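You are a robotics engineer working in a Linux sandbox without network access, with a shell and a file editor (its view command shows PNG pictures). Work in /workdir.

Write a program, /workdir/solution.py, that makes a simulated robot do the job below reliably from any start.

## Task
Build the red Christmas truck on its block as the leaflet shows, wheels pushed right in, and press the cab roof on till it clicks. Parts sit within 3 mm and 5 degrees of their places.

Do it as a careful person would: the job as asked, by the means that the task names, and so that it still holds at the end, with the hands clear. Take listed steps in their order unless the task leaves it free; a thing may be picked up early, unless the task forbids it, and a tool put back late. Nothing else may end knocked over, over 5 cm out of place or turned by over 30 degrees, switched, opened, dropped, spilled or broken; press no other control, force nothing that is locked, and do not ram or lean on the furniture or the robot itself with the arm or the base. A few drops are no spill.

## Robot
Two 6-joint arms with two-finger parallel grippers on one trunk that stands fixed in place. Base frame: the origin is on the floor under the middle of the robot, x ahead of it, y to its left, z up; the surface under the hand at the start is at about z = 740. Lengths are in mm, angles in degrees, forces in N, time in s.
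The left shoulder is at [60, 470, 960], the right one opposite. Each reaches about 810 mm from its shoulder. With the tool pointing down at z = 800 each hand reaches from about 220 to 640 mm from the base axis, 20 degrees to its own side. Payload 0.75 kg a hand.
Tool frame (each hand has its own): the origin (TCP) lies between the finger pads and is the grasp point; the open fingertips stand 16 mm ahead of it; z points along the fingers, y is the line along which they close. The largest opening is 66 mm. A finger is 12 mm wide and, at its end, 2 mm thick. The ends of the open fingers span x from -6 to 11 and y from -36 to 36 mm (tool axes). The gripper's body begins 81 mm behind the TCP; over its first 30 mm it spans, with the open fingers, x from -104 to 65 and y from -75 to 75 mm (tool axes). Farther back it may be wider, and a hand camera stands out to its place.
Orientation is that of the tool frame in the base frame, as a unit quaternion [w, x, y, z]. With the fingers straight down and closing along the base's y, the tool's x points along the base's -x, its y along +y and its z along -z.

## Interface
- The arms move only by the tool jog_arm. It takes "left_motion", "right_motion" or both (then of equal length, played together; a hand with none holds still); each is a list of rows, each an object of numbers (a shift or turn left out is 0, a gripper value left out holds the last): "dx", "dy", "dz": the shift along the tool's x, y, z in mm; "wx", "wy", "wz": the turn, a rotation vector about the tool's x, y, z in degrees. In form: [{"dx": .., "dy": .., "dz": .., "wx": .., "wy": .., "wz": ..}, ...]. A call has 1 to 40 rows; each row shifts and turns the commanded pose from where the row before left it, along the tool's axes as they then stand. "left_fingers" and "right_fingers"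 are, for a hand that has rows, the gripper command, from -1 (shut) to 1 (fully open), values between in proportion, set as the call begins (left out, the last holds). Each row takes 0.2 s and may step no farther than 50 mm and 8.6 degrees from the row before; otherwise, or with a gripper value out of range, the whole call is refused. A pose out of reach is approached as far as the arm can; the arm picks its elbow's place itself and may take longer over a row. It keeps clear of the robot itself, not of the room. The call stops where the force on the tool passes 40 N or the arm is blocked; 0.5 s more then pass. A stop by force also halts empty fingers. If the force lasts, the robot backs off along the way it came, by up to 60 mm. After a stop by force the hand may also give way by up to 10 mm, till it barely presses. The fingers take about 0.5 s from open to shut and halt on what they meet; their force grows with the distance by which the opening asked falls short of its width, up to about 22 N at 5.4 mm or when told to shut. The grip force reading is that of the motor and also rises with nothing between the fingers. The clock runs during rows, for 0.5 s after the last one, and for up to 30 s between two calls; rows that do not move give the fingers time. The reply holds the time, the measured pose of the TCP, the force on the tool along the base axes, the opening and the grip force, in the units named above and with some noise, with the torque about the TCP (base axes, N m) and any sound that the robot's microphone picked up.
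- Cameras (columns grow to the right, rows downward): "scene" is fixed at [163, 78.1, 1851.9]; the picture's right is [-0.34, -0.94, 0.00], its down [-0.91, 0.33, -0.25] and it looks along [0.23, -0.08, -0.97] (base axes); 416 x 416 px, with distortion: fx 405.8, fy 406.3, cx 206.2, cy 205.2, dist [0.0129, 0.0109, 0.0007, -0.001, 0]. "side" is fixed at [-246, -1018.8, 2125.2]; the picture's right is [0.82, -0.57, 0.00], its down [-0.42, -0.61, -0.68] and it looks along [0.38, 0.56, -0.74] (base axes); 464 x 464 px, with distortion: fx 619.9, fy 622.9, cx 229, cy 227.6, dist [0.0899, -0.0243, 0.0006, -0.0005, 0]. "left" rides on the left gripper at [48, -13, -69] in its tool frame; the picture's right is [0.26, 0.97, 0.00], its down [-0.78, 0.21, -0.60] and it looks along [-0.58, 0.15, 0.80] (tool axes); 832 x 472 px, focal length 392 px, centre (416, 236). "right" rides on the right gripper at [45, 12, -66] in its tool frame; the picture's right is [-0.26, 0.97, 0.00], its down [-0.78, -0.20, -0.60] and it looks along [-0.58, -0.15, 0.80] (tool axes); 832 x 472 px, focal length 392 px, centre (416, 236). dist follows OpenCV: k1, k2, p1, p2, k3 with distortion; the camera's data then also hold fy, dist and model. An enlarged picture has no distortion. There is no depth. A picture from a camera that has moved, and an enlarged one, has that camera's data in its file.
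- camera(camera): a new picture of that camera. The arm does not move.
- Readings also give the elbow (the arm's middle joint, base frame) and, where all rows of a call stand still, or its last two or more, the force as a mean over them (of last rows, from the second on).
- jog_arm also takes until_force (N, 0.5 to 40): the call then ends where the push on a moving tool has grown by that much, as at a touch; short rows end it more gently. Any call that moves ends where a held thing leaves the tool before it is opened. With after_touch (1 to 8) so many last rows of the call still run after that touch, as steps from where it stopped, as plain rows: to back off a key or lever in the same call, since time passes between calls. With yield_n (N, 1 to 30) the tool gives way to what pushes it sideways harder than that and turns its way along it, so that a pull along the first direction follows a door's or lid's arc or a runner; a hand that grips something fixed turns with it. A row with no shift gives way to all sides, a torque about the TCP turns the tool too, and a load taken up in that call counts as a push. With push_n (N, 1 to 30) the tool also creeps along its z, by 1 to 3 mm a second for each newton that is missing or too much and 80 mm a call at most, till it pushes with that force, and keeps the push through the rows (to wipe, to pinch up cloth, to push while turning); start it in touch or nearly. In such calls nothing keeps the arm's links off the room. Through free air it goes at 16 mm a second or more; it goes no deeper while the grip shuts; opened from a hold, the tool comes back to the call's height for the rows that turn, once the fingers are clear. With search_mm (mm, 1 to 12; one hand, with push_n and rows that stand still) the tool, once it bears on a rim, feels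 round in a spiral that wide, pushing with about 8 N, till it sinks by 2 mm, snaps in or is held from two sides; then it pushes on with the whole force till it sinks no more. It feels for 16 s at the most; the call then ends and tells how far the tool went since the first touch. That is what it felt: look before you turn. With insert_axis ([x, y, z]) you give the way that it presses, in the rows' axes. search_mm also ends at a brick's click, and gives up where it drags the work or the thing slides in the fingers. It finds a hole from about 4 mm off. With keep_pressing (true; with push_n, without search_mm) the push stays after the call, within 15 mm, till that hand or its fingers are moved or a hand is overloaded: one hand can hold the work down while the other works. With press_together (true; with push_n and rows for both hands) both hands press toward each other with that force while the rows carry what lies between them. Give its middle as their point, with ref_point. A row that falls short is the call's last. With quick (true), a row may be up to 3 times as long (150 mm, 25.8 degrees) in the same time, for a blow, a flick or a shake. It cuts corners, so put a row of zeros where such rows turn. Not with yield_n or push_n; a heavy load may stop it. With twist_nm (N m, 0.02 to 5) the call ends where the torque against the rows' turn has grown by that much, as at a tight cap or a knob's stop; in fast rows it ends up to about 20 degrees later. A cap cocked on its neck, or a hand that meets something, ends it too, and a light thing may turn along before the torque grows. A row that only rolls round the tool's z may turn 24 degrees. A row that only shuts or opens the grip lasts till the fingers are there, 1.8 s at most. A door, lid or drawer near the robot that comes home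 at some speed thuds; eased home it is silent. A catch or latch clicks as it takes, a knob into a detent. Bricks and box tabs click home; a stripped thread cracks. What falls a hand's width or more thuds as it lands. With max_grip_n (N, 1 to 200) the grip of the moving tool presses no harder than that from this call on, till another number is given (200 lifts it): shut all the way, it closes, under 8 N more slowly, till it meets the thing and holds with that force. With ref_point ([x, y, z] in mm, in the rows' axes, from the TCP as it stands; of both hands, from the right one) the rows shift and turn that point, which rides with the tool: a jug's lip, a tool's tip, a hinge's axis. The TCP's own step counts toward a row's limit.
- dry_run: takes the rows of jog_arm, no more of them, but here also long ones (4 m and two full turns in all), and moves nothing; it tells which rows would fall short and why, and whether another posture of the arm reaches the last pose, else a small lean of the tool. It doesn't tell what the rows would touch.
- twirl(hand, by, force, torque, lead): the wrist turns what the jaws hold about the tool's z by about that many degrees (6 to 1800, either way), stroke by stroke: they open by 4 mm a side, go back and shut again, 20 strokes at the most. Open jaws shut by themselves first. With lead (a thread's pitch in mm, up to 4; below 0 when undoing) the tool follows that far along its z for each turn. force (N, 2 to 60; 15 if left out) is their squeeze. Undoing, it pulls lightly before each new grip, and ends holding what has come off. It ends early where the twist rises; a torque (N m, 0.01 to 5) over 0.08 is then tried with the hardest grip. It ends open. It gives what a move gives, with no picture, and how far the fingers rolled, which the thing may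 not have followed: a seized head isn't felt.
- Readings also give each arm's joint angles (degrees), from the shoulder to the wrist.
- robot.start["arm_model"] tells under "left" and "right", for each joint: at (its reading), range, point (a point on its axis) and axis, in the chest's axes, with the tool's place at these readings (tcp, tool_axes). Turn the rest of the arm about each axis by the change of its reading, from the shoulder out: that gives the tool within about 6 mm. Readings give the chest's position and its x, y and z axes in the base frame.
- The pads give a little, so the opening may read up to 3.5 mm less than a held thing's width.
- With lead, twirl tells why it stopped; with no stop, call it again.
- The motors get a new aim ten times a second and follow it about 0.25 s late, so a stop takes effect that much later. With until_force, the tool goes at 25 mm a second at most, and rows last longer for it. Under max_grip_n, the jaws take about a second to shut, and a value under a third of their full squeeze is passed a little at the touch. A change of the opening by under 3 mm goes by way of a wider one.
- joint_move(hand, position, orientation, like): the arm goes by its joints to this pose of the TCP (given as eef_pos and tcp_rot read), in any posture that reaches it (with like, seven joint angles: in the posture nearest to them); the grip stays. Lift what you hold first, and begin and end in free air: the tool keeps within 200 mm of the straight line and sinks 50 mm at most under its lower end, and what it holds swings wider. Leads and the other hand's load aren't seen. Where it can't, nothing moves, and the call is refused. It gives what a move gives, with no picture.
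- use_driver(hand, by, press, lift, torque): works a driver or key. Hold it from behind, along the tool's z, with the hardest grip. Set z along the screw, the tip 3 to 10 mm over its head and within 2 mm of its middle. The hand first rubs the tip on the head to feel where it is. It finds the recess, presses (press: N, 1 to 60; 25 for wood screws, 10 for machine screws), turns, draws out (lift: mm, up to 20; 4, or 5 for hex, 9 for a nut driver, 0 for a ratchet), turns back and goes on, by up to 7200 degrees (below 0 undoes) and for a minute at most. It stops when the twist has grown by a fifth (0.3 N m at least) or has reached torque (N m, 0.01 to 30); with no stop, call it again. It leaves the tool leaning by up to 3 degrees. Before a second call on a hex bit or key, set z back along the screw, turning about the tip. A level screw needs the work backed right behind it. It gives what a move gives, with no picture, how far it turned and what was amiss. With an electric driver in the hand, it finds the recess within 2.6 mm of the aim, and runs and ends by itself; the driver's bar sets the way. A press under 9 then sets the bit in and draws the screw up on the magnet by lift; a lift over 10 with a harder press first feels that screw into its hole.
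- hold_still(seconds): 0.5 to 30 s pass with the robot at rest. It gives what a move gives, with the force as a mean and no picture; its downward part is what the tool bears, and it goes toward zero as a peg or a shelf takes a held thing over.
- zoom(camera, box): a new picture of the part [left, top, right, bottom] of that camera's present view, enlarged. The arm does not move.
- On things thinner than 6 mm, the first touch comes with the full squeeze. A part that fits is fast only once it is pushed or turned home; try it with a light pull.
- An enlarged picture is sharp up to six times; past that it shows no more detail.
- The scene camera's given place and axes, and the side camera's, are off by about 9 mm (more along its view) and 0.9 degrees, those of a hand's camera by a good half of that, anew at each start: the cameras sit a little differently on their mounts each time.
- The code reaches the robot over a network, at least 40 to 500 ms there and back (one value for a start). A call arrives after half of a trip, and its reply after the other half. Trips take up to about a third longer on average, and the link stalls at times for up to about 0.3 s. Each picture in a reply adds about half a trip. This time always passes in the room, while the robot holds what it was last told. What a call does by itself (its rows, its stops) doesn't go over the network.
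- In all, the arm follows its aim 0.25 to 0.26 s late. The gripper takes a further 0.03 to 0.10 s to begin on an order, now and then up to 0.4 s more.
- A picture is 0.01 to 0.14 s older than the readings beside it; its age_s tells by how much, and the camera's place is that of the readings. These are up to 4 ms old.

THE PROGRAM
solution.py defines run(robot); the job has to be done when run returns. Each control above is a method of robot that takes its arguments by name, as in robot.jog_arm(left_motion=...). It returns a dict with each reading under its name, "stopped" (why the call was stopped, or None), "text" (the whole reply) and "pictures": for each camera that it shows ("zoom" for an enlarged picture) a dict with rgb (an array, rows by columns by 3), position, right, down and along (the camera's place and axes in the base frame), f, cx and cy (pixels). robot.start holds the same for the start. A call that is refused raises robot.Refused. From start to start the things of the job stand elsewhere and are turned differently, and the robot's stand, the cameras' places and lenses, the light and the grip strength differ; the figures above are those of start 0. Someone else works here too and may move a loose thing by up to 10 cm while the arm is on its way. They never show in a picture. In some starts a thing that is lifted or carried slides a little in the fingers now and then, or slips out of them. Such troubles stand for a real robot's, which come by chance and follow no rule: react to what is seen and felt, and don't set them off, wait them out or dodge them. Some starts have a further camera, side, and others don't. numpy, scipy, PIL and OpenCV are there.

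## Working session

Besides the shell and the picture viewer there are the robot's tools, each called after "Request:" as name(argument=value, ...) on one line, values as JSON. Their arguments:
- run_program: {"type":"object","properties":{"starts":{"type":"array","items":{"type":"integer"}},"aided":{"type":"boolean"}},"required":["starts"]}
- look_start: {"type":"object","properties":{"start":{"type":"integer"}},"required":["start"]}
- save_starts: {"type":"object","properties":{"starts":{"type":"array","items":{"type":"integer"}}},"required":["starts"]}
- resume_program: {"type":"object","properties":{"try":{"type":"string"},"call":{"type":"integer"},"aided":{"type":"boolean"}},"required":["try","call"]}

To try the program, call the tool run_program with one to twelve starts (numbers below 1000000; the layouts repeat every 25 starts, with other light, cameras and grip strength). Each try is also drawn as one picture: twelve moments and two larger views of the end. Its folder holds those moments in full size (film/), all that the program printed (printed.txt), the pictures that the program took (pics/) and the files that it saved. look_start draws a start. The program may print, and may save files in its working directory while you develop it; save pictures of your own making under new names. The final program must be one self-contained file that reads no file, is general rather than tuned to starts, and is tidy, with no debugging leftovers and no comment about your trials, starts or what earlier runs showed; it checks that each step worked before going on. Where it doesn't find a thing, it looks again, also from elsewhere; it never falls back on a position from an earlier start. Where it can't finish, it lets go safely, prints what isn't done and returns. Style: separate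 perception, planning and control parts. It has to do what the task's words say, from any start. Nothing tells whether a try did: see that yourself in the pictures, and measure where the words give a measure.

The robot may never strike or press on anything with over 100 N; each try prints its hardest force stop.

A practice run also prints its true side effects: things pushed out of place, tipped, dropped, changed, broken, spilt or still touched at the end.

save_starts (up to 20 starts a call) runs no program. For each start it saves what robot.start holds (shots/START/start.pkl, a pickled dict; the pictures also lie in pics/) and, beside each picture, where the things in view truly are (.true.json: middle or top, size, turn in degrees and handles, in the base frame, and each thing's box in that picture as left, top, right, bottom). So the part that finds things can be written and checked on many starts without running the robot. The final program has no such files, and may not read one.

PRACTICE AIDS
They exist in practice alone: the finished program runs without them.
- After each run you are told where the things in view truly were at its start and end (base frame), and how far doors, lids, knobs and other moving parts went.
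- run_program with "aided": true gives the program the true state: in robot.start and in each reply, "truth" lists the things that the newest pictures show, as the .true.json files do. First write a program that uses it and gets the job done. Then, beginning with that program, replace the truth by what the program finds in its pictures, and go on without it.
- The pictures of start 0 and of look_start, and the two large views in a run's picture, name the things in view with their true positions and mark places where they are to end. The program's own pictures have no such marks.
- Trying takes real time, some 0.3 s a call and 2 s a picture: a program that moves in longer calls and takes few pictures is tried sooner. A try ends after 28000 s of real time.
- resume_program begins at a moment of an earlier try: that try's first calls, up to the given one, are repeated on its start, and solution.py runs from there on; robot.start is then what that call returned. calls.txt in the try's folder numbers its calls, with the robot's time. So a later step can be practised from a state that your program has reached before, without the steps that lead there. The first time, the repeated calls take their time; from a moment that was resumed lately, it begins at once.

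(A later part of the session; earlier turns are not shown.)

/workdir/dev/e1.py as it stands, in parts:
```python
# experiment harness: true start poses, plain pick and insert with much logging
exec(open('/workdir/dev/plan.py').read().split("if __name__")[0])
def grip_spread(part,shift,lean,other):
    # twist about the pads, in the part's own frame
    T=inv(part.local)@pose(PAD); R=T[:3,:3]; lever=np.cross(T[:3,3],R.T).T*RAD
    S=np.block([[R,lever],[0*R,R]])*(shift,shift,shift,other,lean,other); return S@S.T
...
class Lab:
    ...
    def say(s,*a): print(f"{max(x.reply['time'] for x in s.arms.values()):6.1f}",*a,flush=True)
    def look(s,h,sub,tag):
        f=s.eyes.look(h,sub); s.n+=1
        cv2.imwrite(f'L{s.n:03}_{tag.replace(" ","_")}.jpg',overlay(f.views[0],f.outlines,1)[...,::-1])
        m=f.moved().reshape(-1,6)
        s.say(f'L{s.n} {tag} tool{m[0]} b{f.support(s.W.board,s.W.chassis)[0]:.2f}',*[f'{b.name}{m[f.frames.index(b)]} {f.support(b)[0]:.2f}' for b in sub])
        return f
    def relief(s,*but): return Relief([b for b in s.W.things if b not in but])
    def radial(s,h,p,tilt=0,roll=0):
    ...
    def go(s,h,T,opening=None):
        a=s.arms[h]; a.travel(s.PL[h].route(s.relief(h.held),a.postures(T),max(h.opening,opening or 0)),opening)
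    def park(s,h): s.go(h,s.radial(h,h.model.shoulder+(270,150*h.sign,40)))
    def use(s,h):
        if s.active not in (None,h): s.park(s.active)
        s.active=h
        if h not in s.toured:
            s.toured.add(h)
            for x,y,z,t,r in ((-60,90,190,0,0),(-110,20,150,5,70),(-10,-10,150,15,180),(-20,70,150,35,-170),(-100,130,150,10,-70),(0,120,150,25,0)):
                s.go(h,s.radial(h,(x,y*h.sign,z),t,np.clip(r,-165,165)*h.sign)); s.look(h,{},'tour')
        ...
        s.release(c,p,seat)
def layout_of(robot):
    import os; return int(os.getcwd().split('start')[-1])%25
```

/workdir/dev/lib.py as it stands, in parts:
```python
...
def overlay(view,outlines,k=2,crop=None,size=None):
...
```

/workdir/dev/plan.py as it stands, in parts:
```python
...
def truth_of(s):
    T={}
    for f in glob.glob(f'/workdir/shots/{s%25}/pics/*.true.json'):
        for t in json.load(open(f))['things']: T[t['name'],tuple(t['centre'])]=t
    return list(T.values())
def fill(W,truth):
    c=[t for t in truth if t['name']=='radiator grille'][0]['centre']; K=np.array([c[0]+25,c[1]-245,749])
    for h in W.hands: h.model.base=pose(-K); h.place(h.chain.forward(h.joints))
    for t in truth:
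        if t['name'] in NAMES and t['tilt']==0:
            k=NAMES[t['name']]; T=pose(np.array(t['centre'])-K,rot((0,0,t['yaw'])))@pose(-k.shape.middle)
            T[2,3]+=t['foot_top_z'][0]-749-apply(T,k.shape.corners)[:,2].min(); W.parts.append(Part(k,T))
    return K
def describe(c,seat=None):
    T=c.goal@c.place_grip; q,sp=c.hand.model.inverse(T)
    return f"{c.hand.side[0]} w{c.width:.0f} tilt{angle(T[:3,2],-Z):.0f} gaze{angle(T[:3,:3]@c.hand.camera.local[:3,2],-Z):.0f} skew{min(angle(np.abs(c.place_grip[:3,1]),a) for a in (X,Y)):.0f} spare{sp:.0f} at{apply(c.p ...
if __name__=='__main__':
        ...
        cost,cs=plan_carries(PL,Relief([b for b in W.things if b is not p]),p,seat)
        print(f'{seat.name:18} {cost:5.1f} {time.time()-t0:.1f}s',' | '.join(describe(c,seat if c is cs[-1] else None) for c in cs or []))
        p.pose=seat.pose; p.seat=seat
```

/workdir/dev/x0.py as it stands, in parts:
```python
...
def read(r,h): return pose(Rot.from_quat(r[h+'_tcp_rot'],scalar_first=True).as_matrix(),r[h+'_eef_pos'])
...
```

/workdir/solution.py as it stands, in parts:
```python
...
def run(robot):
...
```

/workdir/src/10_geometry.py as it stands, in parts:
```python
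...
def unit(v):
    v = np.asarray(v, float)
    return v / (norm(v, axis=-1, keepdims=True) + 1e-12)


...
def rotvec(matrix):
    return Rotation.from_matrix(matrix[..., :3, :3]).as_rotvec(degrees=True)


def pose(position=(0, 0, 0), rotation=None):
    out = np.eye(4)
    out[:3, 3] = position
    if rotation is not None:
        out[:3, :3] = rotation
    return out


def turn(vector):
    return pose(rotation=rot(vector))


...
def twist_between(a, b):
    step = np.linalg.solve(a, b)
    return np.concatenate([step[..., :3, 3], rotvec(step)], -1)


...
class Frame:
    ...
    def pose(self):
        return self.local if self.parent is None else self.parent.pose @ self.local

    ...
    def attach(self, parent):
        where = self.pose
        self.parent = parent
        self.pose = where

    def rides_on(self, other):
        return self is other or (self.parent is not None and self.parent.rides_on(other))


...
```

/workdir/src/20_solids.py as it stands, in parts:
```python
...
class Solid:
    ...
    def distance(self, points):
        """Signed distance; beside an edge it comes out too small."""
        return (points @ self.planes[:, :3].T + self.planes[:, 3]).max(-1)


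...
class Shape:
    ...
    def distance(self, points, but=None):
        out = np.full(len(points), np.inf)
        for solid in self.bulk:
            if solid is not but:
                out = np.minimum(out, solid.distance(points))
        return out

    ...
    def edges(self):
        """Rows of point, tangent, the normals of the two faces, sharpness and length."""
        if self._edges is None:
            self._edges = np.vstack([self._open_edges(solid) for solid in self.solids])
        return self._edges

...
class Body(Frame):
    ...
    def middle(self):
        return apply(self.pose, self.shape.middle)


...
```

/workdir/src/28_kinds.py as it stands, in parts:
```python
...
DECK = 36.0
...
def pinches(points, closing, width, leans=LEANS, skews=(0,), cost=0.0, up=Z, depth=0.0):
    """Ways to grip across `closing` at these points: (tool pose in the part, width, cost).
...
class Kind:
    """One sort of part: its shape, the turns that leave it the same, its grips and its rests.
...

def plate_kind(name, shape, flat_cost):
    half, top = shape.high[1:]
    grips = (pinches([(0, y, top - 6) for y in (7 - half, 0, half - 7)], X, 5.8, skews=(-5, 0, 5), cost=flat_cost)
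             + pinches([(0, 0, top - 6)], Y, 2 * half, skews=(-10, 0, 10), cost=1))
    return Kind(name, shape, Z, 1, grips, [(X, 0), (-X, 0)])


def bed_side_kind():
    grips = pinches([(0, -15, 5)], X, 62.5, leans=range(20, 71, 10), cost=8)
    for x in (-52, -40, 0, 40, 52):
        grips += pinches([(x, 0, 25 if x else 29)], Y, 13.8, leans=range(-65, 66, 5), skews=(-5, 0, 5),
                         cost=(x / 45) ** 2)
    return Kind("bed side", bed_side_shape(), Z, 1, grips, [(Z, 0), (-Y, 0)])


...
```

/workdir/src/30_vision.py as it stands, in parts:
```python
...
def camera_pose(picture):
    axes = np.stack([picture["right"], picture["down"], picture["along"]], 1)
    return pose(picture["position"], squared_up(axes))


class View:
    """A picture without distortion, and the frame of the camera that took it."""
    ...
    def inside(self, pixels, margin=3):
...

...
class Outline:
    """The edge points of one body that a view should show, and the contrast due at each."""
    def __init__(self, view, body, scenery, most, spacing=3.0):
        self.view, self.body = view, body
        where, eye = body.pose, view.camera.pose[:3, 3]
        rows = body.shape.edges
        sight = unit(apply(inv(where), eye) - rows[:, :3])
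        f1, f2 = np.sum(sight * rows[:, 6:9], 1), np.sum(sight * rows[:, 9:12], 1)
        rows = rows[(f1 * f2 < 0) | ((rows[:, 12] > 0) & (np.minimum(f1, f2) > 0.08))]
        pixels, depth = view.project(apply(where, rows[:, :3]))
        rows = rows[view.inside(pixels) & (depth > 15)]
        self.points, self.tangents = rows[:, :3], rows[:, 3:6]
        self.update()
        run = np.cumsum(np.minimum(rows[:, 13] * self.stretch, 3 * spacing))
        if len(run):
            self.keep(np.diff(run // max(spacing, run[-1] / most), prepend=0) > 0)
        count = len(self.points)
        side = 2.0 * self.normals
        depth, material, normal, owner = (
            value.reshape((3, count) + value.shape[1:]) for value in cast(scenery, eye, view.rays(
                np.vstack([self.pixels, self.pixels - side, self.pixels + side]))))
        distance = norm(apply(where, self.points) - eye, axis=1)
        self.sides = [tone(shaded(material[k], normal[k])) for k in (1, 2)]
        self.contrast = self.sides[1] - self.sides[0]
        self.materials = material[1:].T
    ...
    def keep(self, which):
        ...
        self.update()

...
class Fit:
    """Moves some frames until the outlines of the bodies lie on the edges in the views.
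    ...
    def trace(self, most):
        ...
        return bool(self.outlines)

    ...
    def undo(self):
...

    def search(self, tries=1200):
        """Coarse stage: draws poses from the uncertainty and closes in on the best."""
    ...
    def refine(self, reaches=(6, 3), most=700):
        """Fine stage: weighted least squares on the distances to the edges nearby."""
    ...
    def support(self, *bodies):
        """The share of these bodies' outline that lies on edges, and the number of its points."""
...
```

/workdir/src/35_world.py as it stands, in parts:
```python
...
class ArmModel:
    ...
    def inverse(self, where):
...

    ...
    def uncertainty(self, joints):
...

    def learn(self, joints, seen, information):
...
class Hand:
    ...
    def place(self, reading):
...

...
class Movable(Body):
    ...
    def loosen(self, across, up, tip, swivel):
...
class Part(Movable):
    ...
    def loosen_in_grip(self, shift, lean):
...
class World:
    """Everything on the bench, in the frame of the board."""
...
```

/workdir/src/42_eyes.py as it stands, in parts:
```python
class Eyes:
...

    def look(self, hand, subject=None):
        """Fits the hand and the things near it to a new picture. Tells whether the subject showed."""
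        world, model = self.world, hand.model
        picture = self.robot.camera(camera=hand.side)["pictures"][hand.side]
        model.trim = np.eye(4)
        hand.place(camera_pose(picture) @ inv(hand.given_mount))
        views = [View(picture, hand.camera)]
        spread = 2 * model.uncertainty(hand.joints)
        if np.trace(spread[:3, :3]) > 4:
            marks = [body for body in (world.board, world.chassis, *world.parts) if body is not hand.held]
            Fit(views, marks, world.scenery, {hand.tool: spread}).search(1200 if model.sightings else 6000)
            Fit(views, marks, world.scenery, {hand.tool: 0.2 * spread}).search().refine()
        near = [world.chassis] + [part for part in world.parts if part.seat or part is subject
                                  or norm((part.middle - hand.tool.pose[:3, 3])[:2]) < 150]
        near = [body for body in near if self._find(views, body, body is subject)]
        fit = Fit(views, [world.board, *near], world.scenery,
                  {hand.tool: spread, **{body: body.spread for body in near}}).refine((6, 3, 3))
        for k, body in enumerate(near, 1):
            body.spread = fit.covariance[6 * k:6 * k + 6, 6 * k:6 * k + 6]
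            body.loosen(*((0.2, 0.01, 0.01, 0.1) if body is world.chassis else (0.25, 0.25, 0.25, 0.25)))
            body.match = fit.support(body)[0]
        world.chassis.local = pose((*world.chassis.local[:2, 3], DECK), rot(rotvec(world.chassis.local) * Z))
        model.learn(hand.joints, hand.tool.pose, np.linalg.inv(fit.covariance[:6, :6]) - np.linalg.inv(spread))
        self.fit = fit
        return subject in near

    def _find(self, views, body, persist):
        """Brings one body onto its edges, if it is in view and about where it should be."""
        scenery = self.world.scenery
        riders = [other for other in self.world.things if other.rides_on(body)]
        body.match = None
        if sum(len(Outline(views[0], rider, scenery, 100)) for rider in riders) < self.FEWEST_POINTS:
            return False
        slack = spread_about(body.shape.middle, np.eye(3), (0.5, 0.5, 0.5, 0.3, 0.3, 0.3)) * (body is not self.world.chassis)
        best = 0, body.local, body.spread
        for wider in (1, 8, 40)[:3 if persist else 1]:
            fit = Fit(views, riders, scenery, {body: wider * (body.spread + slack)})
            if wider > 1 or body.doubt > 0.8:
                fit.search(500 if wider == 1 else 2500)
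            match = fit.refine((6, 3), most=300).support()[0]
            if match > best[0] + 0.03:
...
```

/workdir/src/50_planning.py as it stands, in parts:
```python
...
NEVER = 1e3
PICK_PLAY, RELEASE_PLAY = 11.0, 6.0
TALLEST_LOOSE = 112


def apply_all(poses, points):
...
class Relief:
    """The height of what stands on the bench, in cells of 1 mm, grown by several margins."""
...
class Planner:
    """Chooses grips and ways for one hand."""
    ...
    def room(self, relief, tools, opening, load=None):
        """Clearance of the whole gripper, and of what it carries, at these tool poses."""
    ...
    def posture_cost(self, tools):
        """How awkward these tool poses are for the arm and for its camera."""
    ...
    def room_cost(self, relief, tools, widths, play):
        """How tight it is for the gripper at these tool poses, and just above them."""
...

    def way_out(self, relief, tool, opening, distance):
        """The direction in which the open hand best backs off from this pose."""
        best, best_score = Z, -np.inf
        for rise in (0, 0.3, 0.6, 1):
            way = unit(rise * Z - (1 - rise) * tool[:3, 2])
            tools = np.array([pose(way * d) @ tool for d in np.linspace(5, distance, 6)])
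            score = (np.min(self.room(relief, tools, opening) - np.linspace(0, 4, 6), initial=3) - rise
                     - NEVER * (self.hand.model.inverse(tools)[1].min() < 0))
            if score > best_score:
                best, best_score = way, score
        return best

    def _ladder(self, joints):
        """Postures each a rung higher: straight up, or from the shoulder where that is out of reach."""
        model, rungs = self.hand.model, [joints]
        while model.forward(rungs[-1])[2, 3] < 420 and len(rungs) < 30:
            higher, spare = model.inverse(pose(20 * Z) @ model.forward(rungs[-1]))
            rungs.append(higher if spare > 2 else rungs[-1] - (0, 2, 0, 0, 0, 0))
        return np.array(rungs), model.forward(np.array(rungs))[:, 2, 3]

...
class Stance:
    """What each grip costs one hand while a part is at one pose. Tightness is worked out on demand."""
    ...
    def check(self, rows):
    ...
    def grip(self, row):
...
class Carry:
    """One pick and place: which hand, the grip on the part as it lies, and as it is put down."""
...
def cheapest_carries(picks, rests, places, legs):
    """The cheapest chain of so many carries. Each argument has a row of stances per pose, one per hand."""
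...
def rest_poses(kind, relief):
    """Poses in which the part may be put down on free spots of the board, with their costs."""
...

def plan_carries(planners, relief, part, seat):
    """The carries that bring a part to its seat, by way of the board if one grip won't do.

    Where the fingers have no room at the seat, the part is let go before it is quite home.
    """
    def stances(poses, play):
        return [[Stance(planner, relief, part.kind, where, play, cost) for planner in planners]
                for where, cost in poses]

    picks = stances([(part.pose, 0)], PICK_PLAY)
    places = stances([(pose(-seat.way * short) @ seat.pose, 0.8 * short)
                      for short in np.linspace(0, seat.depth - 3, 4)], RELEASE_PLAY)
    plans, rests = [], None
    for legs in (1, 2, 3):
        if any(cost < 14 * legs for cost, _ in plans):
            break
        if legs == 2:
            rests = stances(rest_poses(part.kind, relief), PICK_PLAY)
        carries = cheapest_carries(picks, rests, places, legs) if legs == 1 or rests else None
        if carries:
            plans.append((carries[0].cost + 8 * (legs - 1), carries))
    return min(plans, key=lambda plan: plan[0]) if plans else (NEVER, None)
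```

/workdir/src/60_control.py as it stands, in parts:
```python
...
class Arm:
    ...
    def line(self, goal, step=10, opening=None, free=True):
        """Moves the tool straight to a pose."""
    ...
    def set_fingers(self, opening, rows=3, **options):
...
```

```bash
cd /workdir && python - <<'EOF'
p='src/42_eyes.py'; s=open(p).read()
a=s.index("    def look(self, hand")
s=s[:a]+'''    def look(self, hand, subject=None):
        """Fits the hand and the things near it to a new picture. Tells whether the subject showed."""
        world, model = self.world, hand.model
        picture = self.robot.camera(camera=hand.side)["pictures"][hand.side]
        model.trim = np.eye(4)
        hand.place(camera_pose(picture) @ inv(hand.given_mount))
        views = [View(picture, hand.camera)]
        spread = 2 * model.uncertainty(hand.joints)
        self._find_hand(views, hand, spread)
        near = [world.chassis] + [part for part in world.parts if part.seat or part is subject
                                  or norm((part.middle - hand.tool.pose[:3, 3])[:2]) < 150]
        near = [body for body in near if self._find(views, body, body is subject)]
        self.fit = fit = Fit(views, [world.board, *near], world.scenery,
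                             {hand.tool: spread, **{body: body.spread for body in near}})
        fit.refine((6, 3))
        for k, body in enumerate(near, 1):
            body.match = fit.support(body)[0]
            if body.match > self.GOOD_MATCH:
                body.spread = fit.covariance[6 * k:6 * k + 6, 6 * k:6 * k + 6]
            more = 1 if body.match > self.GOOD_MATCH else 4
            body.loosen(*more * np.array((0.2, 0.01, 0.01, 0.1) if body is world.chassis else [0.2] * 4))
        world.chassis.local = pose((*world.chassis.local[:2, 3], DECK), rot(rotvec(world.chassis.local) * Z))
        model.learn(hand.joints, hand.tool.pose, np.linalg.inv(fit.covariance[:6, :6]) - np.linalg.inv(spread))
        return subject in near and subject.match > self.GOOD_MATCH

    def _find_hand(self, views, hand, spread):
        world = self.world
        marks = [world.board] + [body for body in (world.chassis, *world.parts) if body is not hand.held]
        if np.trace(spread[:3, :3]) > 4:
            Fit(views, marks, world.scenery, {hand.tool: spread}).search(1500 if hand.model.sightings else 6000)
            Fit(views, marks, world.scenery, {hand.tool: 0.2 * spread}).search().refine()
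        Fit(views, [world.board], world.scenery, {hand.tool: spread}).refine((6,), most=400)

    def _find(self, views, body, persist):
        """Tells whether a body is in view; one whose place is in doubt is brought onto its edges."""
        scenery = self.world.scenery
        riders = [other for other in self.world.things if other.rides_on(body)]
        body.match = None
        if sum(len(Outline(views[0], rider, scenery, 100)) for rider in riders) < self.FEWEST_POINTS:
            return False
        if body.doubt < 0.8 and not persist:
            return True
        body.match, found = 0, None
        for wider in (1, 8, 50)[:3 if persist else 1]:
            fit = Fit(views, riders, scenery, {body: wider * body.spread})
            searched = wider > 1 or body.doubt >= 0.8
            if searched:
                fit.search(500 if wider == 1 else 2500)
            match = fit.refine((6, 3), most=300).support()[0]
            if match > body.match + 0.04:
                body.match, found = match, searched and (body.local, wider * body.spread)
            fit.undo()
            if body.match > 0.62:
                break
        if found and body.match > self.GOOD_MATCH:
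            body.local, body.spread = found
        return body.match > self.GOOD_MATCH
'''
open(p,'w').write(s)

p='src/30_vision.py'; s=open(p).read()
s=s.replace('''        rows = rows[view.inside(pixels) & (depth > 15)]
        self.points, self.tangents = rows[:, :3], rows[:, 3:6]
''','''        rows = rows[view.inside(pixels) & (depth > 15)]
        self.points, self.tangents = rows[:, :3], rows[:, 3:6]
        if not len(rows):
            return
''').replace('''        if len(run):
            self.keep(np.diff(run // max(spacing, run[-1] / most), prepend=0) > 0)
''','''        self.keep(np.diff(run // max(spacing, run[-1] / most), prepend=0) > 0)
''')
open(p,'w').write(s)

p='src/28_kinds.py'; s=open(p).read()
a=s.index("def plate_kind"); b=s.index("def bed_side_kind")
s=s[:a]+'''def plate_kind(name, shape, flat_cost):
    half, top = shape.high[1:]
    grips = (pinches([(0, y, top - 6) for y in (7 - half, 0, half - 7)], X, 5.8, skews=(-5, 0, 5), cost=flat_cost)
             + pinches([(0, 0, top - 5)], Y, 2 * half, leans=range(-60, 61, 5), skews=range(-25, 26, 5), cost=1, depth=1))
    return Kind(name, shape, Z, 1, grips, [(X, 0), (-X, 0), (Z, 2)])


'''+s[b:]
open(p,'w').write(s)

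p='src/50_planning.py'; s=open(p).read()
a=s.index("def plan_carries")
s=s[:a]+'''def entries(seat):
    """Poses in which a part may be let go in its seat, with their costs.

    Where the fingers have no room or the arm no reach, a part need only be a little way in, and
    a thin one may lean. It slides the rest of the way, or is pressed home.
    """
    shape = seat.kind.shape
    out = [(pose(-seat.way * short) @ seat.pose, 0.7 * short)
           for short in (0, 2, 4, 7) if short <= seat.depth - 5]
    if seat.kind in (BED_SIDE, RAIL, TAILGATE):
        along = Y if seat.kind is TAILGATE else X
        pivot = pose((shape.low[2] + 2.5) * Z)
        for lean, pitch in itertools.product((-8, -4, 0, 4, 8), (-2, 0, 2)):
            tipped = pivot @ turn(lean * along + pitch * np.cross(Z, along)) @ inv(pivot)
            out.append((out[3][0] @ tipped, 5 + abs(lean) + 3 * abs(pitch)))
    return out


def plan_carries(planners, relief, part, seat):
    """The carries that bring a part to its seat, by way of the board if one grip won't do."""
    def stances(poses, play):
        return [[Stance(planner, relief, part.kind, where, play, cost) for planner in planners]
                for where, cost in poses]

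    picks, places = stances([(part.pose, 0)], PICK_PLAY), stances(entries(seat), RELEASE_PLAY)
    plans, rests = [], None
    for legs in (1, 2, 3):
        if any(cost < 14 * legs for cost, _ in plans):
            break
        if legs == 2:
            rests = stances(rest_poses(part.kind, relief), PICK_PLAY)
        carries = cheapest_carries(picks, rests, places, legs) if legs == 1 or rests else None
        if carries:
            plans.append((carries[0].cost + 8 * (legs - 1), carries))
    return min(plans, key=lambda plan: plan[0]) if plans else (NEVER, None)
'''
open(p,'w').write(s)
p='dev/plan.py'; s=open(p).read()
s=s.replace('''f" short{gap(c.goal,seat.pose)[0]:.0f}"''','''f" short{gap(c.goal,seat.pose)[0]:.0f}/{gap(c.goal,seat.pose)[1]:.0f}"''')
s=s.replace("        print(f'{seat.name:18}","        if cost>10: print(f'{seat.name:18}")
open(p,'w').write(s)
EOF
python dev/plan.py 7 8 10 4
```

```text
== 7 [525.  50. 749.]
rear right wheel    13.8 0.1s r w46 tilt41 gaze22 skew30 spare7 at[ 1. -7. -2.] short4/0
grille              12.5 0.3s l w46 tilt30 gaze10 skew0 spare33 at[ 0.  0. 38.] short7/0
left bed side       16.5 0.6s l w14 tilt30 gaze10 skew0 spare31 at[ 0.  0. 29.] | l w14 tilt21 gaze21 skew5 spare9 at[ 0.  0. 29.] short0/0
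right bed side     1000.0 0.3s 
tailgate           1000.0 1.1s 
rear tree           21.5 0.2s r w33 tilt10 gaze27 skew0 spare35 at[ 1. -0. 45.] | l w25 tilt60 gaze26 skew15 spare9 at[ 1. -4. 71.] short0/0
right stake rail    49.6 0.4s r w6 tilt46 gaze19 skew5 spare5 at[ 0.  0. 24.] short7/4
== 8 [525. -50. 749.]
rear left wheel     42.0 0.3s l w46 tilt40 gaze10 skew0 spare27 at[ 0. -7. -2.] | l w46 tilt41 gaze22 skew30 spare7 at[-1. -7. -2.] short4/0
grille              11.4 0.2s l w46 tilt30 gaze10 skew0 spare14 at[ 0.  0. 38.] short7/0
left bed side      1000.0 2.0s 
right bed side      25.1 0.5s r w14 tilt25 gaze60 skew5 spare23 at[-40.   0.  25.] | r w14 tilt21 gaze21 skew5 spare9 at[ 0.  0. 29.] short0/0
tailgate           1000.0 1.4s 
left stake rail     22.7 0.2s l w6 tilt42 gaze21 skew5 spare6 at[ 0.  0. 24.] short7/8
right stake rail   1000.0 0.2s 
== 10 [475. -50. 749.]
grille              10.3 0.2s l w46 tilt30 gaze10 skew0 spare19 at[ 0.  0. 38.] short7/0
left bed side       36.4 1.5s l w14 tilt35 gaze9 skew0 spare28 at[ 0.  0. 29.] | l w14 tilt28 gaze24 skew5 spare9 at[ 0.  0. 29.] short7/8
tailgate            26.3 0.8s l w6 tilt0 gaze37 skew0 spare39 at[  0. -20.  38.] | r w6 tilt40 gaze7 skew5 spare6 at[ 0.  0. 38.] short2/0
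front tree          16.1 0.2s l w33 tilt30 gaze10 skew0 spare24 at[ 2. -0. 46.] | r w25 tilt40 gaze10 skew15 spare14 at[-1.  3. 70.] short0/0
== 4 [525.   0. 749.]
rear left wheel     47.0 0.3s l w46 tilt25 gaze60 skew15 spare1 at[-1. -7. -3.] short2/0
cab                 10.5 0.2s r w56 tilt0 gaze37 skew0 spare27 at[ 0.  0. 55.] | r w56 tilt30 gaze11 skew0 spare15 at[ 0.  0. 55.] short0/0
grille              11.2 0.2s l w46 tilt30 gaze10 skew0 spare25 at[ 0.  0. 38.] short7/0
left bed side       29.7 0.9s l w14 tilt28 gaze24 skew5 spare9 at[ 0.  0. 29.] short7/8
right bed side      22.8 0.3s r w14 tilt28 gaze24 skew5 spare9 at[ 0.  0. 29.] short7/8
tailgate           1000.0 1.2s 
left stake rail    1000.0 0.4s 
```

```bash
cd /workdir && cat > dev/plan2.py <<'EOF'
exec(open('/workdir/dev/plan.py').read().split("if __name__")[0])
def best(PL,R,kind,poses,play):
    out=[]
    for pl in PL:
        b=(NEVER,'-')
        for where,cost in poses:
            st=Stance(pl,R,kind,where,play,cost); st.check(np.arange(len(st.costs))); r=(st.costs+kind.costs).argmin(); v=st.costs[r]+kind.costs[r]
            if v<b[0]: b=(v,describe(Carry(st,st,r,0))+f' +{cost:.0f}')
        out.append(f'{b[0]:.0f} {b[1]}')
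    return ' ; '.join(out)
for s in map(int,sys.argv[1].split(',')):
    S=pickle.load(open(f'/workdir/shots/{s}/start.pkl','rb')); W=World(S); K=fill(W,truth_of(s)); PL=[Planner(h) for h in W.hands]; print('==',s,K)
    for i,seat in enumerate(W.seats):
        c=[p for p in W.parts if p.kind is seat.kind and p.seat is None]
        if not c: p=Part(seat.kind,seat.pose); W.parts.append(p)
        else: p=min(c,key=lambda p:norm(p.middle-seat.pose[:3,3]*(1,4,1)))
        if str(i) in sys.argv[2].split(','):
            R=Relief([b for b in W.things if b is not p])
            if len(sys.argv)>3: print(seat.name,'pick',p.middle.round(),best(PL,R,p.kind,[(p.pose,0)],PICK_PLAY))
            print(seat.name,'place',best(PL,R,p.kind,entries(seat),RELEASE_PLAY))
        p.pose=seat.pose; p.seat=seat
EOF
python dev/plan2.py 7,8,4 1,8,9,10,13,14 p
```

```text
== 7 [525.  50. 749.]
rear left wheel pick [-25. 129.  23.] 0 l w46 tilt10 gaze46 skew0 spare26 at[ 0. -9. -3.] +0 ; 1000 -
rear left wheel place 6 l w46 tilt25 gaze16 skew15 spare12 at[-1. -7. -3.] +1 ; 1000 -
left bed side pick [101. 121.  17.] 1 l w14 tilt30 gaze10 skew0 spare17 at[ 0.  0. 29.] +0 ; 1000 -
left bed side place 6 l w14 tilt21 gaze21 skew5 spare9 at[ 0.  0. 29.] +0 ; 1000 -
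right bed side pick [  99. -115.   17.] 1000 - ; 1000 -
right bed side place 1000 - ; 1000 -
tailgate pick [ 45. 260.  24.] 0 l w6 tilt0 gaze37 skew0 spare22 at[  0. -20.  38.] +0 ; 1000 -
tailgate place 1000 - ; 1000 -
left stake rail pick [100. 195.  26.] 0 l w6 tilt20 gaze18 skew0 spare21 at[ 0.  0. 24.] +0 ; 1000 -
left stake rail place 2 l w6 tilt35 gaze9 skew0 spare17 at[ 0.  0. 24.] +0 ; 1000 -
right stake rail pick [ 163. -301.   13.] 1000 - ; 4 r w12 tilt35 gaze9 skew0 spare11 at[-42.   0.  25.] +0
right stake rail place 14 l w6 tilt40 gaze13 skew5 spare8 at[ 0.  0. 24.] +5 ; 21 r w6 tilt42 gaze21 skew5 spare6 at[ 0.  0. 24.] +13
== 8 [525. -50. 749.]
rear left wheel pick [-64.  91.  23.] 17 l w46 tilt48 gaze39 skew30 spare12 at[ 1. -7. -2.] +0 ; 1000 -
rear left wheel place 12 l w46 tilt41 gaze22 skew30 spare7 at[-1. -7. -2.] +3 ; 1000 -
left bed side pick [ 53. 142.  17.] 1 l w14 tilt20 gaze18 skew0 spare21 at[-40.   0.  25.] +0 ; 1000 -
left bed side place 1000 - ; 1000 -
right bed side pick [ 133. -132.   17.] 1000 - ; 9 r w14 tilt25 gaze60 skew5 spare7 at[-40.   0.  25.] +0
right bed side place 1000 - ; 6 r w14 tilt21 gaze21 skew5 spare9 at[ 0.  0. 29.] +0
tailgate pick [ 45. 260.  24.] 0 l w6 tilt10 gaze27 skew0 spare20 at[ 0. 20. 38.] +0 ; 1000 -
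tailgate place 1000 - ; 1000 -
left stake rail pick [100. 195.  26.] 1 l w12 tilt25 gaze14 skew0 spare20 at[-42.   0.  25.] +0 ; 1000 -
left stake rail place 21 l w6 tilt42 gaze21 skew5 spare6 at[ 0.  0. 24.] +13 ; 14 r w6 tilt40 gaze13 skew5 spare8 at[ 0.  0. 24.] +5
right stake rail pick [ 201. -321.   13.] 1000 - ; 1000 -
right stake rail place 1000 - ; 2 r w6 tilt35 gaze9 skew0 spare17 at[ 0.  0. 24.] +0
== 4 [525.   0. 749.]
rear left wheel pick [-135.  124.   23.] 0 l w46 tilt0 gaze37 skew0 spare33 at[ 0. -8. -3.] +0 ; 6 r w46 tilt33 gaze8 skew15 spare9 at[ -1. -10.  -3.] +0
rear left wheel place 46 l w46 tilt25 gaze60 skew15 spare1 at[-1. -7. -3.] +1 ; 1000 -
left bed side pick [ 49. 160.  17.] 1 l w14 tilt20 gaze56 skew0 spare21 at[ 0.  0. 29.] +0 ; 1000 -
left bed side place 22 l w14 tilt28 gaze24 skew5 spare9 at[ 0.  0. 29.] +13 ; 1000 -
right bed side pick [ -61. -265.   17.] 1000 - ; 0 r w14 tilt0 gaze37 skew0 spare37 at[ 0.  0. 29.] +0
right bed side place 1000 - ; 22 r w14 tilt28 gaze24 skew5 spare9 at[ 0.  0. 29.] +13
tailgate pick [ 45. 260.  24.] 0 l w6 tilt0 gaze37 skew0 spare21 at[ 0. 20. 38.] +0 ; 1000 -
tailgate place 1000 - ; 1000 -
left stake rail pick [53. 81. 22.] 12 l w6 tilt25 gaze60 skew5 spare5 at[-26.   0.  24.] +0 ; 1000 -
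left stake rail place 5 l w6 tilt35 gaze13 skew5 spare10 at[ 0. -0. 24.] +0 ; 1000 -
right stake rail pick [  14. -136.   22.] 1000 - ; 2 r w6 tilt15 gaze22 skew0 spare16 at[-26.   0.  24.] +0
right stake rail place 1000 - ; 5 r w6 tilt35 gaze13 skew5 spare10 at[ 0.  0. 24.] +0
```

```bash
cd /workdir && python - <<'EOF'
p='dev/e1.py'; s=open(p).read()
a=s.index("def grip_spread"); b=s.index("_take0=")
s=s[:a]+s[b:]
a=s.index("    def look(s,h,sub,tag):"); b=s.index("    def relief(")
s=s[:a]+'''    def look(s,h,sub,tag):
        t0=time.process_time(); T=sub.local if sub else None; ok=s.eyes.look(h,sub or None); f=s.eyes.fit; s.n+=1
        cv2.imwrite(f'L{s.n:03}_{tag.replace(" ","_")}.jpg',overlay(f.views[0],f.outlines,1)[...,::-1])
        s.say(f'L{s.n} {tag} b{f.support(s.W.board)[0]:.2f} {time.process_time()-t0:.1f}s',f'{ok} {sub.match or 0:.2f} {twist_between(T,sub.local).round(1)}' if sub else '')
'''+s[b:]
a=s.index("    def use(s,h):"); b=s.index("def layout_of")
s=s[:a]+'''    def trial(s,h,p,grip,tag,op=None,wait=8):
        a=s.arms[h]; pl=s.PL[h]; R=s.relief(p); home=p.pose
        G=np.array([t@g[0] for g in grip for t in p.kind.twins]); w=grip[0][1]; T=home@G
        c=pl.posture_cost(T)+pl.room_cost(R,T,np.full(len(T),w),PICK_PLAY); g=G[c.argmin()]; s.say('==',tag,c.min().round())
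        if c.min()>=NEVER: return
        op=op or min(w+PICK_PLAY+3,WIDEST); way=pl.way_out(R,p.pose@g,op,55)
        s.go(h,pose(45*way)@p.pose@g,op); p.loosen(1.5,.5,1,2); s.eyes.look(h,p); a.line(pose(18*way)@p.pose@g); s.eyes.look(h,p); home=p.pose
        a.line(p.pose@g,6); a.set_fingers(0,2,max_grip_n=8); a.set_fingers(0,1,max_grip_n=200); s.say('shut',h.opening,twist_between(p.pose@g,h.tool.pose).round(1))
        p.attach(h.tool); h.held=p; p.loosen_in_grip(1.5,8); a.line(pose(30*Z)@h.tool.pose,8); s.look(h,p,'lift')
        a.line(pose(40*Z)@h.tool.pose,30); a.line(pose(-40*Z)@h.tool.pose,30); s.robot.hold_still(seconds=wait); p.loosen_in_grip(1,3); s.look(h,p,f'later {h.opening}')
        if h.opening>2: a.line(pose(16*Z)@home@inv(p.local)); a.line(pose(.5*Z)@home@inv(p.local),4,free=False)
        p.attach(None); h.held=None; a.set_fingers(op); a.line(pose(45*way)@h.tool.pose,8); p.pose=home; p.loosen(2,1,3,3); s.look(h,p,'back')
'''+s[b:]
open(p,'w').write(s)
EOF
cat > solution.py <<'EOF'
exec(open('/workdir/dev/e1.py').read())
def run(robot):
    n=layout_of(robot); L=Lab(robot,n); h=L.W.hands[0]
    get=lambda k:[p for p in L.W.parts if p.kind is k and p.middle[1]>0][0]
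    P=lambda pts,c,w,l,s,d=0:pinches(pts,c,w,leans=(l,-l),skews=(s,-s),depth=d)
    if n==1:
        p=get(TAILGATE)
        L.trial(h,p,P([(0,0,39)],Y,54,30,15,1),'tail edge 15')
        L.trial(h,p,P([(0,0,39)],Y,54,30,25,1),'tail edge 25')
        L.trial(h,p,P([(0,0,42)],X,5.8,40,20),'tail flat 20')
        L.trial(h,p,P([(0,0,43)],X,5.8,20,30),'tail flat 30')
    else:
        p=get(BED_SIDE)
        L.trial(h,p,P([(0,0,29)],Y,14,20,20),'bed 29 20')
        L.trial(h,p,P([(0,0,31)],Y,14,10,30),'bed 31 30')
        L.trial(h,p,P([(52,0,28),(-52,0,28)],Y,14,45,0),'bed end 0')
        L.trial(h,p,pinches([(0,-15,5)],X,62.5,leans=(30,40,50,-30,-40,-50)),'fender')
        p=get(RAIL)
        L.trial(h,p,P([(0,0,25)],Y,6,20,25),'rail 25')
        L.trial(h,p,pinches([(42,3,31)],X,9.6,leans=(-40,))+pinches([(42,-3,31)],X,9.6,leans=(40,)),'post')
EOF
```

```text
(no output)
```

Request:
run_program(starts=[1,12], aided=true)

```text
start 1: the program crashed; ended at 101 s after 49 calls; force stops 0; side effects: none; picture: runs/016_start1/film.png
truly, at the start (base frame, mm): truck wheel middle [312.0, 100.0, 771.0], turned 89.0 degrees; truck wheel middle [427.0, 83.0, 771.0], turned 114.0 degrees; bed side middle [546.0, 68.0, 766.0], turned -58.0 degrees; stake rail middle [525.0, 145.0, 775.0], turned 0.0 degrees; little fir tree middle [642.0, 243.0, 790.0], turned 95.0 degrees; truck wheel middle [290.0, -174.0, 771.0], turned 0.0 degrees; truck wheel middle [397.0, -195.0, 771.0], turned 116.0 degrees; bed side middle [500.0, -180.0, 766.0], turned 0.0 degrees; stake rail middle [597.0, -372.0, 762.0], turned 167.0 degrees; little fir tree middle [469.0, -296.0, 799.0], turned -169.0 degrees; truck hood middle [294.0, 203.0, 768.0], turned -164.0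 degrees; truck cab middle [380.0, -290.0, 789.0], turned 0.0 degrees; radiator grille middle [400.0, 195.0, 773.0], turned 0.0 degrees; tailgate middle [470.0, 210.0, 773.0], turned 0.0 degrees; cab roof middle [290.0, -335.0, 756.0], turned -91.0 degrees; truck chassis middle [422.0, -50.0, 781.0], turned 0.0 degrees
truly, at the end (base frame, mm): truck wheel middle [312.0, 100.0, 771.0], turned 89.0 degrees; truck wheel middle [427.0, 83.0, 771.0], turned 114.0 degrees; bed side middle [546.0, 68.0, 766.0], turned -58.0 degrees; stake rail middle [525.0, 145.0, 775.0], turned 0.0 degrees; little fir tree middle [642.0, 243.0, 790.0], turned 95.0 degrees; truck wheel middle [290.0, -174.0, 771.0], turned 0.0 degrees; truck wheel middle [397.0, -195.0, 771.0], turned 116.0 degrees; bed side middle [500.0, -180.0, 766.0], turned 0.0 degrees; stake rail middle [597.0, -372.0, 762.0], turned 167.0 degrees; little fir tree middle [469.0, -296.0, 799.0], turned -169.0 degrees; truck hood middle [294.0, 203.0, 768.0], turned -164.0 degrees; truck cab middle [380.0, -290.0, 789.0], turned 0.0 degrees; radiator grille middle [400.0, 195.0, 773.0], turned 0.0 degrees; tailgate middle [469.0, 212.0, 773.0], turned 0.0 degrees; cab roof middle [290.0, -335.0, 756.0], turned -91.0 degrees; green napkin middle [570.0, 412.0, 760.0], its own corners [[634.0, 517.0, 742.0], [583.0, 430.0, 741.0], [534.0, 298.0, 741.0], [555.0, 451.0, 796.0]], 19% lying open
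   0.0 L1 start b0.81 0.7s 
   0.0 L2 start b0.78 0.7s 
  13.0 == tail edge 15 2.0
  28.6 shut 54.5 [ 2.7  0.8 -0.3 -0.3  0.3 -0.3]
  30.5 L3 lift b0.80 0.1s True 0.84 [-0.4 -0.1  1.5 -0.2  1.6 -0.4]
  33.7 L4 later 54.5 b0.81 0.1s True 0.83 [-0.6 -0.9  1.3 -1.3  0.8  0.1]
  49.8 L5 back b0.81 0.1s True 0.84 [ 0.2 -1.6 -0.1 -1.1  0.1  0.4]
  49.8 == tail edge 25 3.0
  63.5 shut 0.0 [  4.8  11.4 -14.7  -2.2   2.    0.3]
  65.3 L6 lift b0.83 0.1s True 0.81 [ -6.6 -13.5  -7.1 -15.7   6.8  -2.2]
  68.6 L7 later 0.0 b0.82 0.1s True 0.83 [ 4.3  0.1 -1.1 -0.6 -4.8 -0.3]
  81.6 L8 back b0.82 0.1s True 0.79 [ 0.8  4.1 -1.2  0.5 -0.4 -0.4]
  81.6 == tail flat 20 3.0
  99.7 shut 8.5 [-0.6 -0.9  0.   0.2  0.1 -0.2]
   TEXT 101.3 ['stopped in row 5 (left hand): the held thing left the tool; the commanded pose is now the measured one']
Traceback (most recent call last):
  File "solution.py", line 10, in run
    L.trial(h,p,P([(0,0,42)],X,5.8,40,20),'tail flat 20')
    ~~~~~~~^^^^^^^^^^^^^^^^^^^^^^^^^^^^^^^^^^^^^^^^^^^^^^
  File "<string>", line 36, in trial
  File "/workdir/src/60_control.py", line 115, in line
    self.follow(self.postures([blend(here, goal, (k + 1) / count) for k in range(count)]), opening, free)
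    ~~~~~~~~~~~^^^^^^^^^^^^^^^^^^^^^^^^^^^^^^^^^^^^^^^^^^^^^^^^^^^^^^^^^^^^^^^^^^^^^^^^^^^^^^^^^^^^^^^^^^
  File "/workdir/src/60_control.py", line 86, in follow
    self._jog(list(self._rows(commands)), opening)
    ~~~~~~~~~^^^^^^^^^^^^^^^^^^^^^^^^^^^^^^^^^^^^^
  File "/workdir/src/60_control.py", line 74, in _jog
    self._take(self.robot.jog_arm(**{f"{side}_motion": rows[first:first + 40]}, **options))
    ~~~~~~~~~~^^^^^^^^^^^^^^^^^^^^^^^^^^^^^^^^^^^^^^^^^^^^^^^^^^^^^^^^^^^^^^^^^^^^^^^^^^^^^
  File "<string>", line 7, in _take1
  File "/workdir/src/60_control.py", line 45, in _take
    raise Mishap(f"the {self.hand.side} arm was stopped: {reply['stopped']}")
<run_path>.Mishap: the left arm was stopped: stopped in row 5 (left hand): the held thing left the tool; the commanded pose is now the measured one

start 12: the program crashed; ended at 67 s after 32 calls; force stops 0; side effects: none; picture: runs/016_start12/film.png
truly, at the start (base frame, mm): truck wheel middle [268.0, 175.0, 771.0], turned -15.0 degrees; truck wheel middle [431.0, 178.0, 771.0], turned 20.0 degrees; bed side middle [521.0, 166.0, 766.0], turned -124.0 degrees; stake rail middle [606.0, 100.0, 762.0], turned -91.0 degrees; little fir tree middle [520.0, 346.0, 799.0], turned -83.0 degrees; truck wheel middle [238.0, -70.0, 762.0], turned -82.0 degrees; truck wheel middle [370.0, -74.0, 771.0], turned 0.0 degrees; bed side middle [474.0, -70.0, 766.0], turned 137.0 degrees; stake rail middle [578.0, -70.0, 771.0], turned 99.0 degrees; little fir tree middle [556.0, -247.0, 799.0], turned -10.0 degrees; truck hood middle [318.0, 302.0, 768.0], turned -44.0 degrees; truck cab middle [431.0, -233.0, 789.0], turned -55.0 degrees; radiator grille middle [400.0, 295.0, 773.0], turned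 0.0 degrees; tailgate middle [470.0, 310.0, 773.0], turned 0.0 degrees; cab roof middle [290.0, -190.0, 756.0], turned 0.0 degrees; truck chassis middle [422.0, 50.0, 781.0], turned 0.0 degrees
truly, at the end (base frame, mm): truck wheel middle [268.0, 175.0, 771.0], turned -15.0 degrees; truck wheel middle [431.0, 178.0, 771.0], turned 20.0 degrees; bed side middle [547.0, 150.0, 764.0], turned -125.0 degrees; stake rail middle [606.0, 100.0, 762.0], turned -91.0 degrees; little fir tree middle [520.0, 346.0, 799.0], turned -83.0 degrees; truck wheel middle [238.0, -70.0, 762.0], turned -82.0 degrees; truck wheel middle [370.0, -74.0, 771.0], turned 0.0 degrees; bed side middle [474.0, -70.0, 766.0], turned 137.0 degrees; stake rail middle [578.0, -70.0, 771.0], turned 99.0 degrees; little fir tree middle [556.0, -247.0, 799.0], turned -10.0 degrees; truck hood middle [318.0, 302.0, 768.0], turned -44.0 degrees; truck cab middle [431.0, -233.0, 789.0], turned -55.0 degrees; radiator grille middle [400.0, 295.0, 773.0], turned 0.0 degrees; tailgate middle [470.0, 310.0, 773.0], turned 0.0 degrees; cab roof middle [290.0, -190.0, 756.0], turned 0.0 degrees; truck chassis middle [422.0, 50.0, 781.0], turned 0.0 degrees
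   0.0 L1 start b0.81 0.9s 
   0.0 L2 start b0.77 0.7s 
  13.0 == bed 29 20 2.0
  27.4 shut 14.3 [ 0.9  4.2 -3.8 -0.5  0.  -0.1]
  29.3 L3 lift b0.57 0.1s True 0.67 [-1.1 10.2 -0.7 10.8 -0.8 -5.9]
  32.7 L4 later 13.3 b0.53 0.1s True 0.68 [ 0.   0.1  0.   0.3 -0.  -0. ]
  49.7 L5 back b0.67 0.2s True 0.68 [ 0.2 -0.9  0.1 -0.2 -0.3  0.2]
  49.7 == bed 31 30 5.0
  65.8 shut 0.3 [ 0.1 -8.8 -5.4  1.3 -0.3 -0.2]
   TEXT 67.0 ['stopped in row 3 (left hand): the held thing left the tool; the commanded pose is now the measured one']
Traceback (most recent call last):
  File "solution.py", line 15, in run
    L.trial(h,p,P([(0,0,31)],Y,14,10,30),'bed 31 30')
    ~~~~~~~^^^^^^^^^^^^^^^^^^^^^^^^^^^^^^^^^^^^^^^^^^
  File "<string>", line 36, in trial
  File "/workdir/src/60_control.py", line 115, in line
    self.follow(self.postures([blend(here, goal, (k + 1) / count) for k in range(count)]), opening, free)
    ~~~~~~~~~~~^^^^^^^^^^^^^^^^^^^^^^^^^^^^^^^^^^^^^^^^^^^^^^^^^^^^^^^^^^^^^^^^^^^^^^^^^^^^^^^^^^^^^^^^^^
  File "/workdir/src/60_control.py", line 86, in follow
    self._jog(list(self._rows(commands)), opening)
    ~~~~~~~~~^^^^^^^^^^^^^^^^^^^^^^^^^^^^^^^^^^^^^
  File "/workdir/src/60_control.py", line 74, in _jog
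    self._take(self.robot.jog_arm(**{f"{side}_motion": rows[first:first + 40]}, **options))
    ~~~~~~~~~~^^^^^^^^^^^^^^^^^^^^^^^^^^^^^^^^^^^^^^^^^^^^^^^^^^^^^^^^^^^^^^^^^^^^^^^^^^^^^
  File "<string>", line 7, in _take1
  File "/workdir/src/60_control.py", line 45, in _take
    raise Mishap(f"the {self.hand.side} arm was stopped: {reply['stopped']}")
<run_path>.Mishap: the left arm was stopped: stopped in row 3 (left hand): the held thing left the tool; the commanded pose is now the measured one
```

```bash
cd /workdir && python - <<'EOF'
p='src/50_planning.py'; s=open(p).read()
a=s.index("    def way_out("); b=s.index("    def _ladder")
s=s[:a]+'''    def way_out(self, relief, tool, opening, part):
        """The direction in which the open hand best backs off from a part, or comes to it."""
        steps = np.array([3, 6, 10, 16, 24, 34, STAND_OFF])
        fingers = self.fingers(self.finger_cloud[self.finger_cloud[:, 2] > -30], opening)
        best, best_score = Z, -np.inf
        for rise, aside in itertools.product((0, 0.3, 0.6, 1), (0, -12, 12, -25, 25)):
            way = unit(rise * Z - (1 - rise) * tool[:3, :3] @ rot(aside * X)[:, 2])
            tools = np.array([pose(way * step) @ tool for step in steps])
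            to_part = part.shape.distance(apply_all(inv(part.pose) @ tools, fingers).reshape(-1, 3))
            score = (np.min(self.room(relief, tools, opening) - steps / 12, initial=3)
                     + np.min(to_part, initial=4) - rise - abs(aside) / 30
                     - NEVER * (self.hand.model.inverse(tools)[1].min() < 0))
            if score > best_score:
                best, best_score = way, score
        return best

'''+s[b:]
s=s.replace("TALLEST_LOOSE = 112\n","TALLEST_LOOSE = 112\nSTAND_OFF = 45\n")
open(p,'w').write(s)
p='dev/e1.py'; s=open(p).read()
s=s.replace("op=op or min(w+PICK_PLAY+3,WIDEST); way=pl.way_out(R,p.pose@g,op,55)","op=op or min(w+PICK_PLAY+3,WIDEST); way=pl.way_out(R,p.pose@g,op,p)")
open(p,'w').write(s)
EOF
cat > solution.py <<'EOF'
exec(open('/workdir/dev/e1.py').read())
def run(robot):
    n=layout_of(robot); L=Lab(robot,n); h=L.W.hands[0]
    get=lambda k:[p for p in L.W.parts if p.kind is k and p.middle[1]>0][0]
    P=lambda pts,c,w,l,s,d=0:pinches(pts,c,w,leans=(l,-l),skews=(s,-s),depth=d)
    def T(k,*a):
        p=get(k); home=p.pose
        try: L.trial(h,p,*a)
        except Mishap as m:
            print(m); p.attach(None); p.pose=home; h.held=None; L.arms[h].line(pose(40*Z)@h.tool.pose); p.loosen(3,1,3,5); L.look(h,p,'lost')
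    if n==1:
        T(BED_SIDE,P([(0,0,29)],Y,14,20,20),'bed 29 20')
        T(BED_SIDE,P([(0,0,30)],Y,14,10,30),'bed 30 30')
        T(BED_SIDE,P([(50,0,29),(-50,0,29)],Y,14,40,15),'bed end 15')
        T(BED_SIDE,pinches([(0,-15,5)],X,62.5,leans=(30,40,50,-30,-40,-50)),'fender')
    else:
        T(TAILGATE,P([(0,0,39)],Y,54,30,25,1),'tail edge 25')
        T(TAILGATE,P([(0,0,37)],Y,54,20,20,1),'tail edge 20')
        T(RAIL,P([(0,0,25)],Y,6,20,25),'rail 25')
        T(RAIL,pinches([(42,3,31)],X,9.6,leans=(-40,))+pinches([(42,-3,31)],X,9.6,leans=(40,)),'post')
EOF
```

```text
(no output)
```

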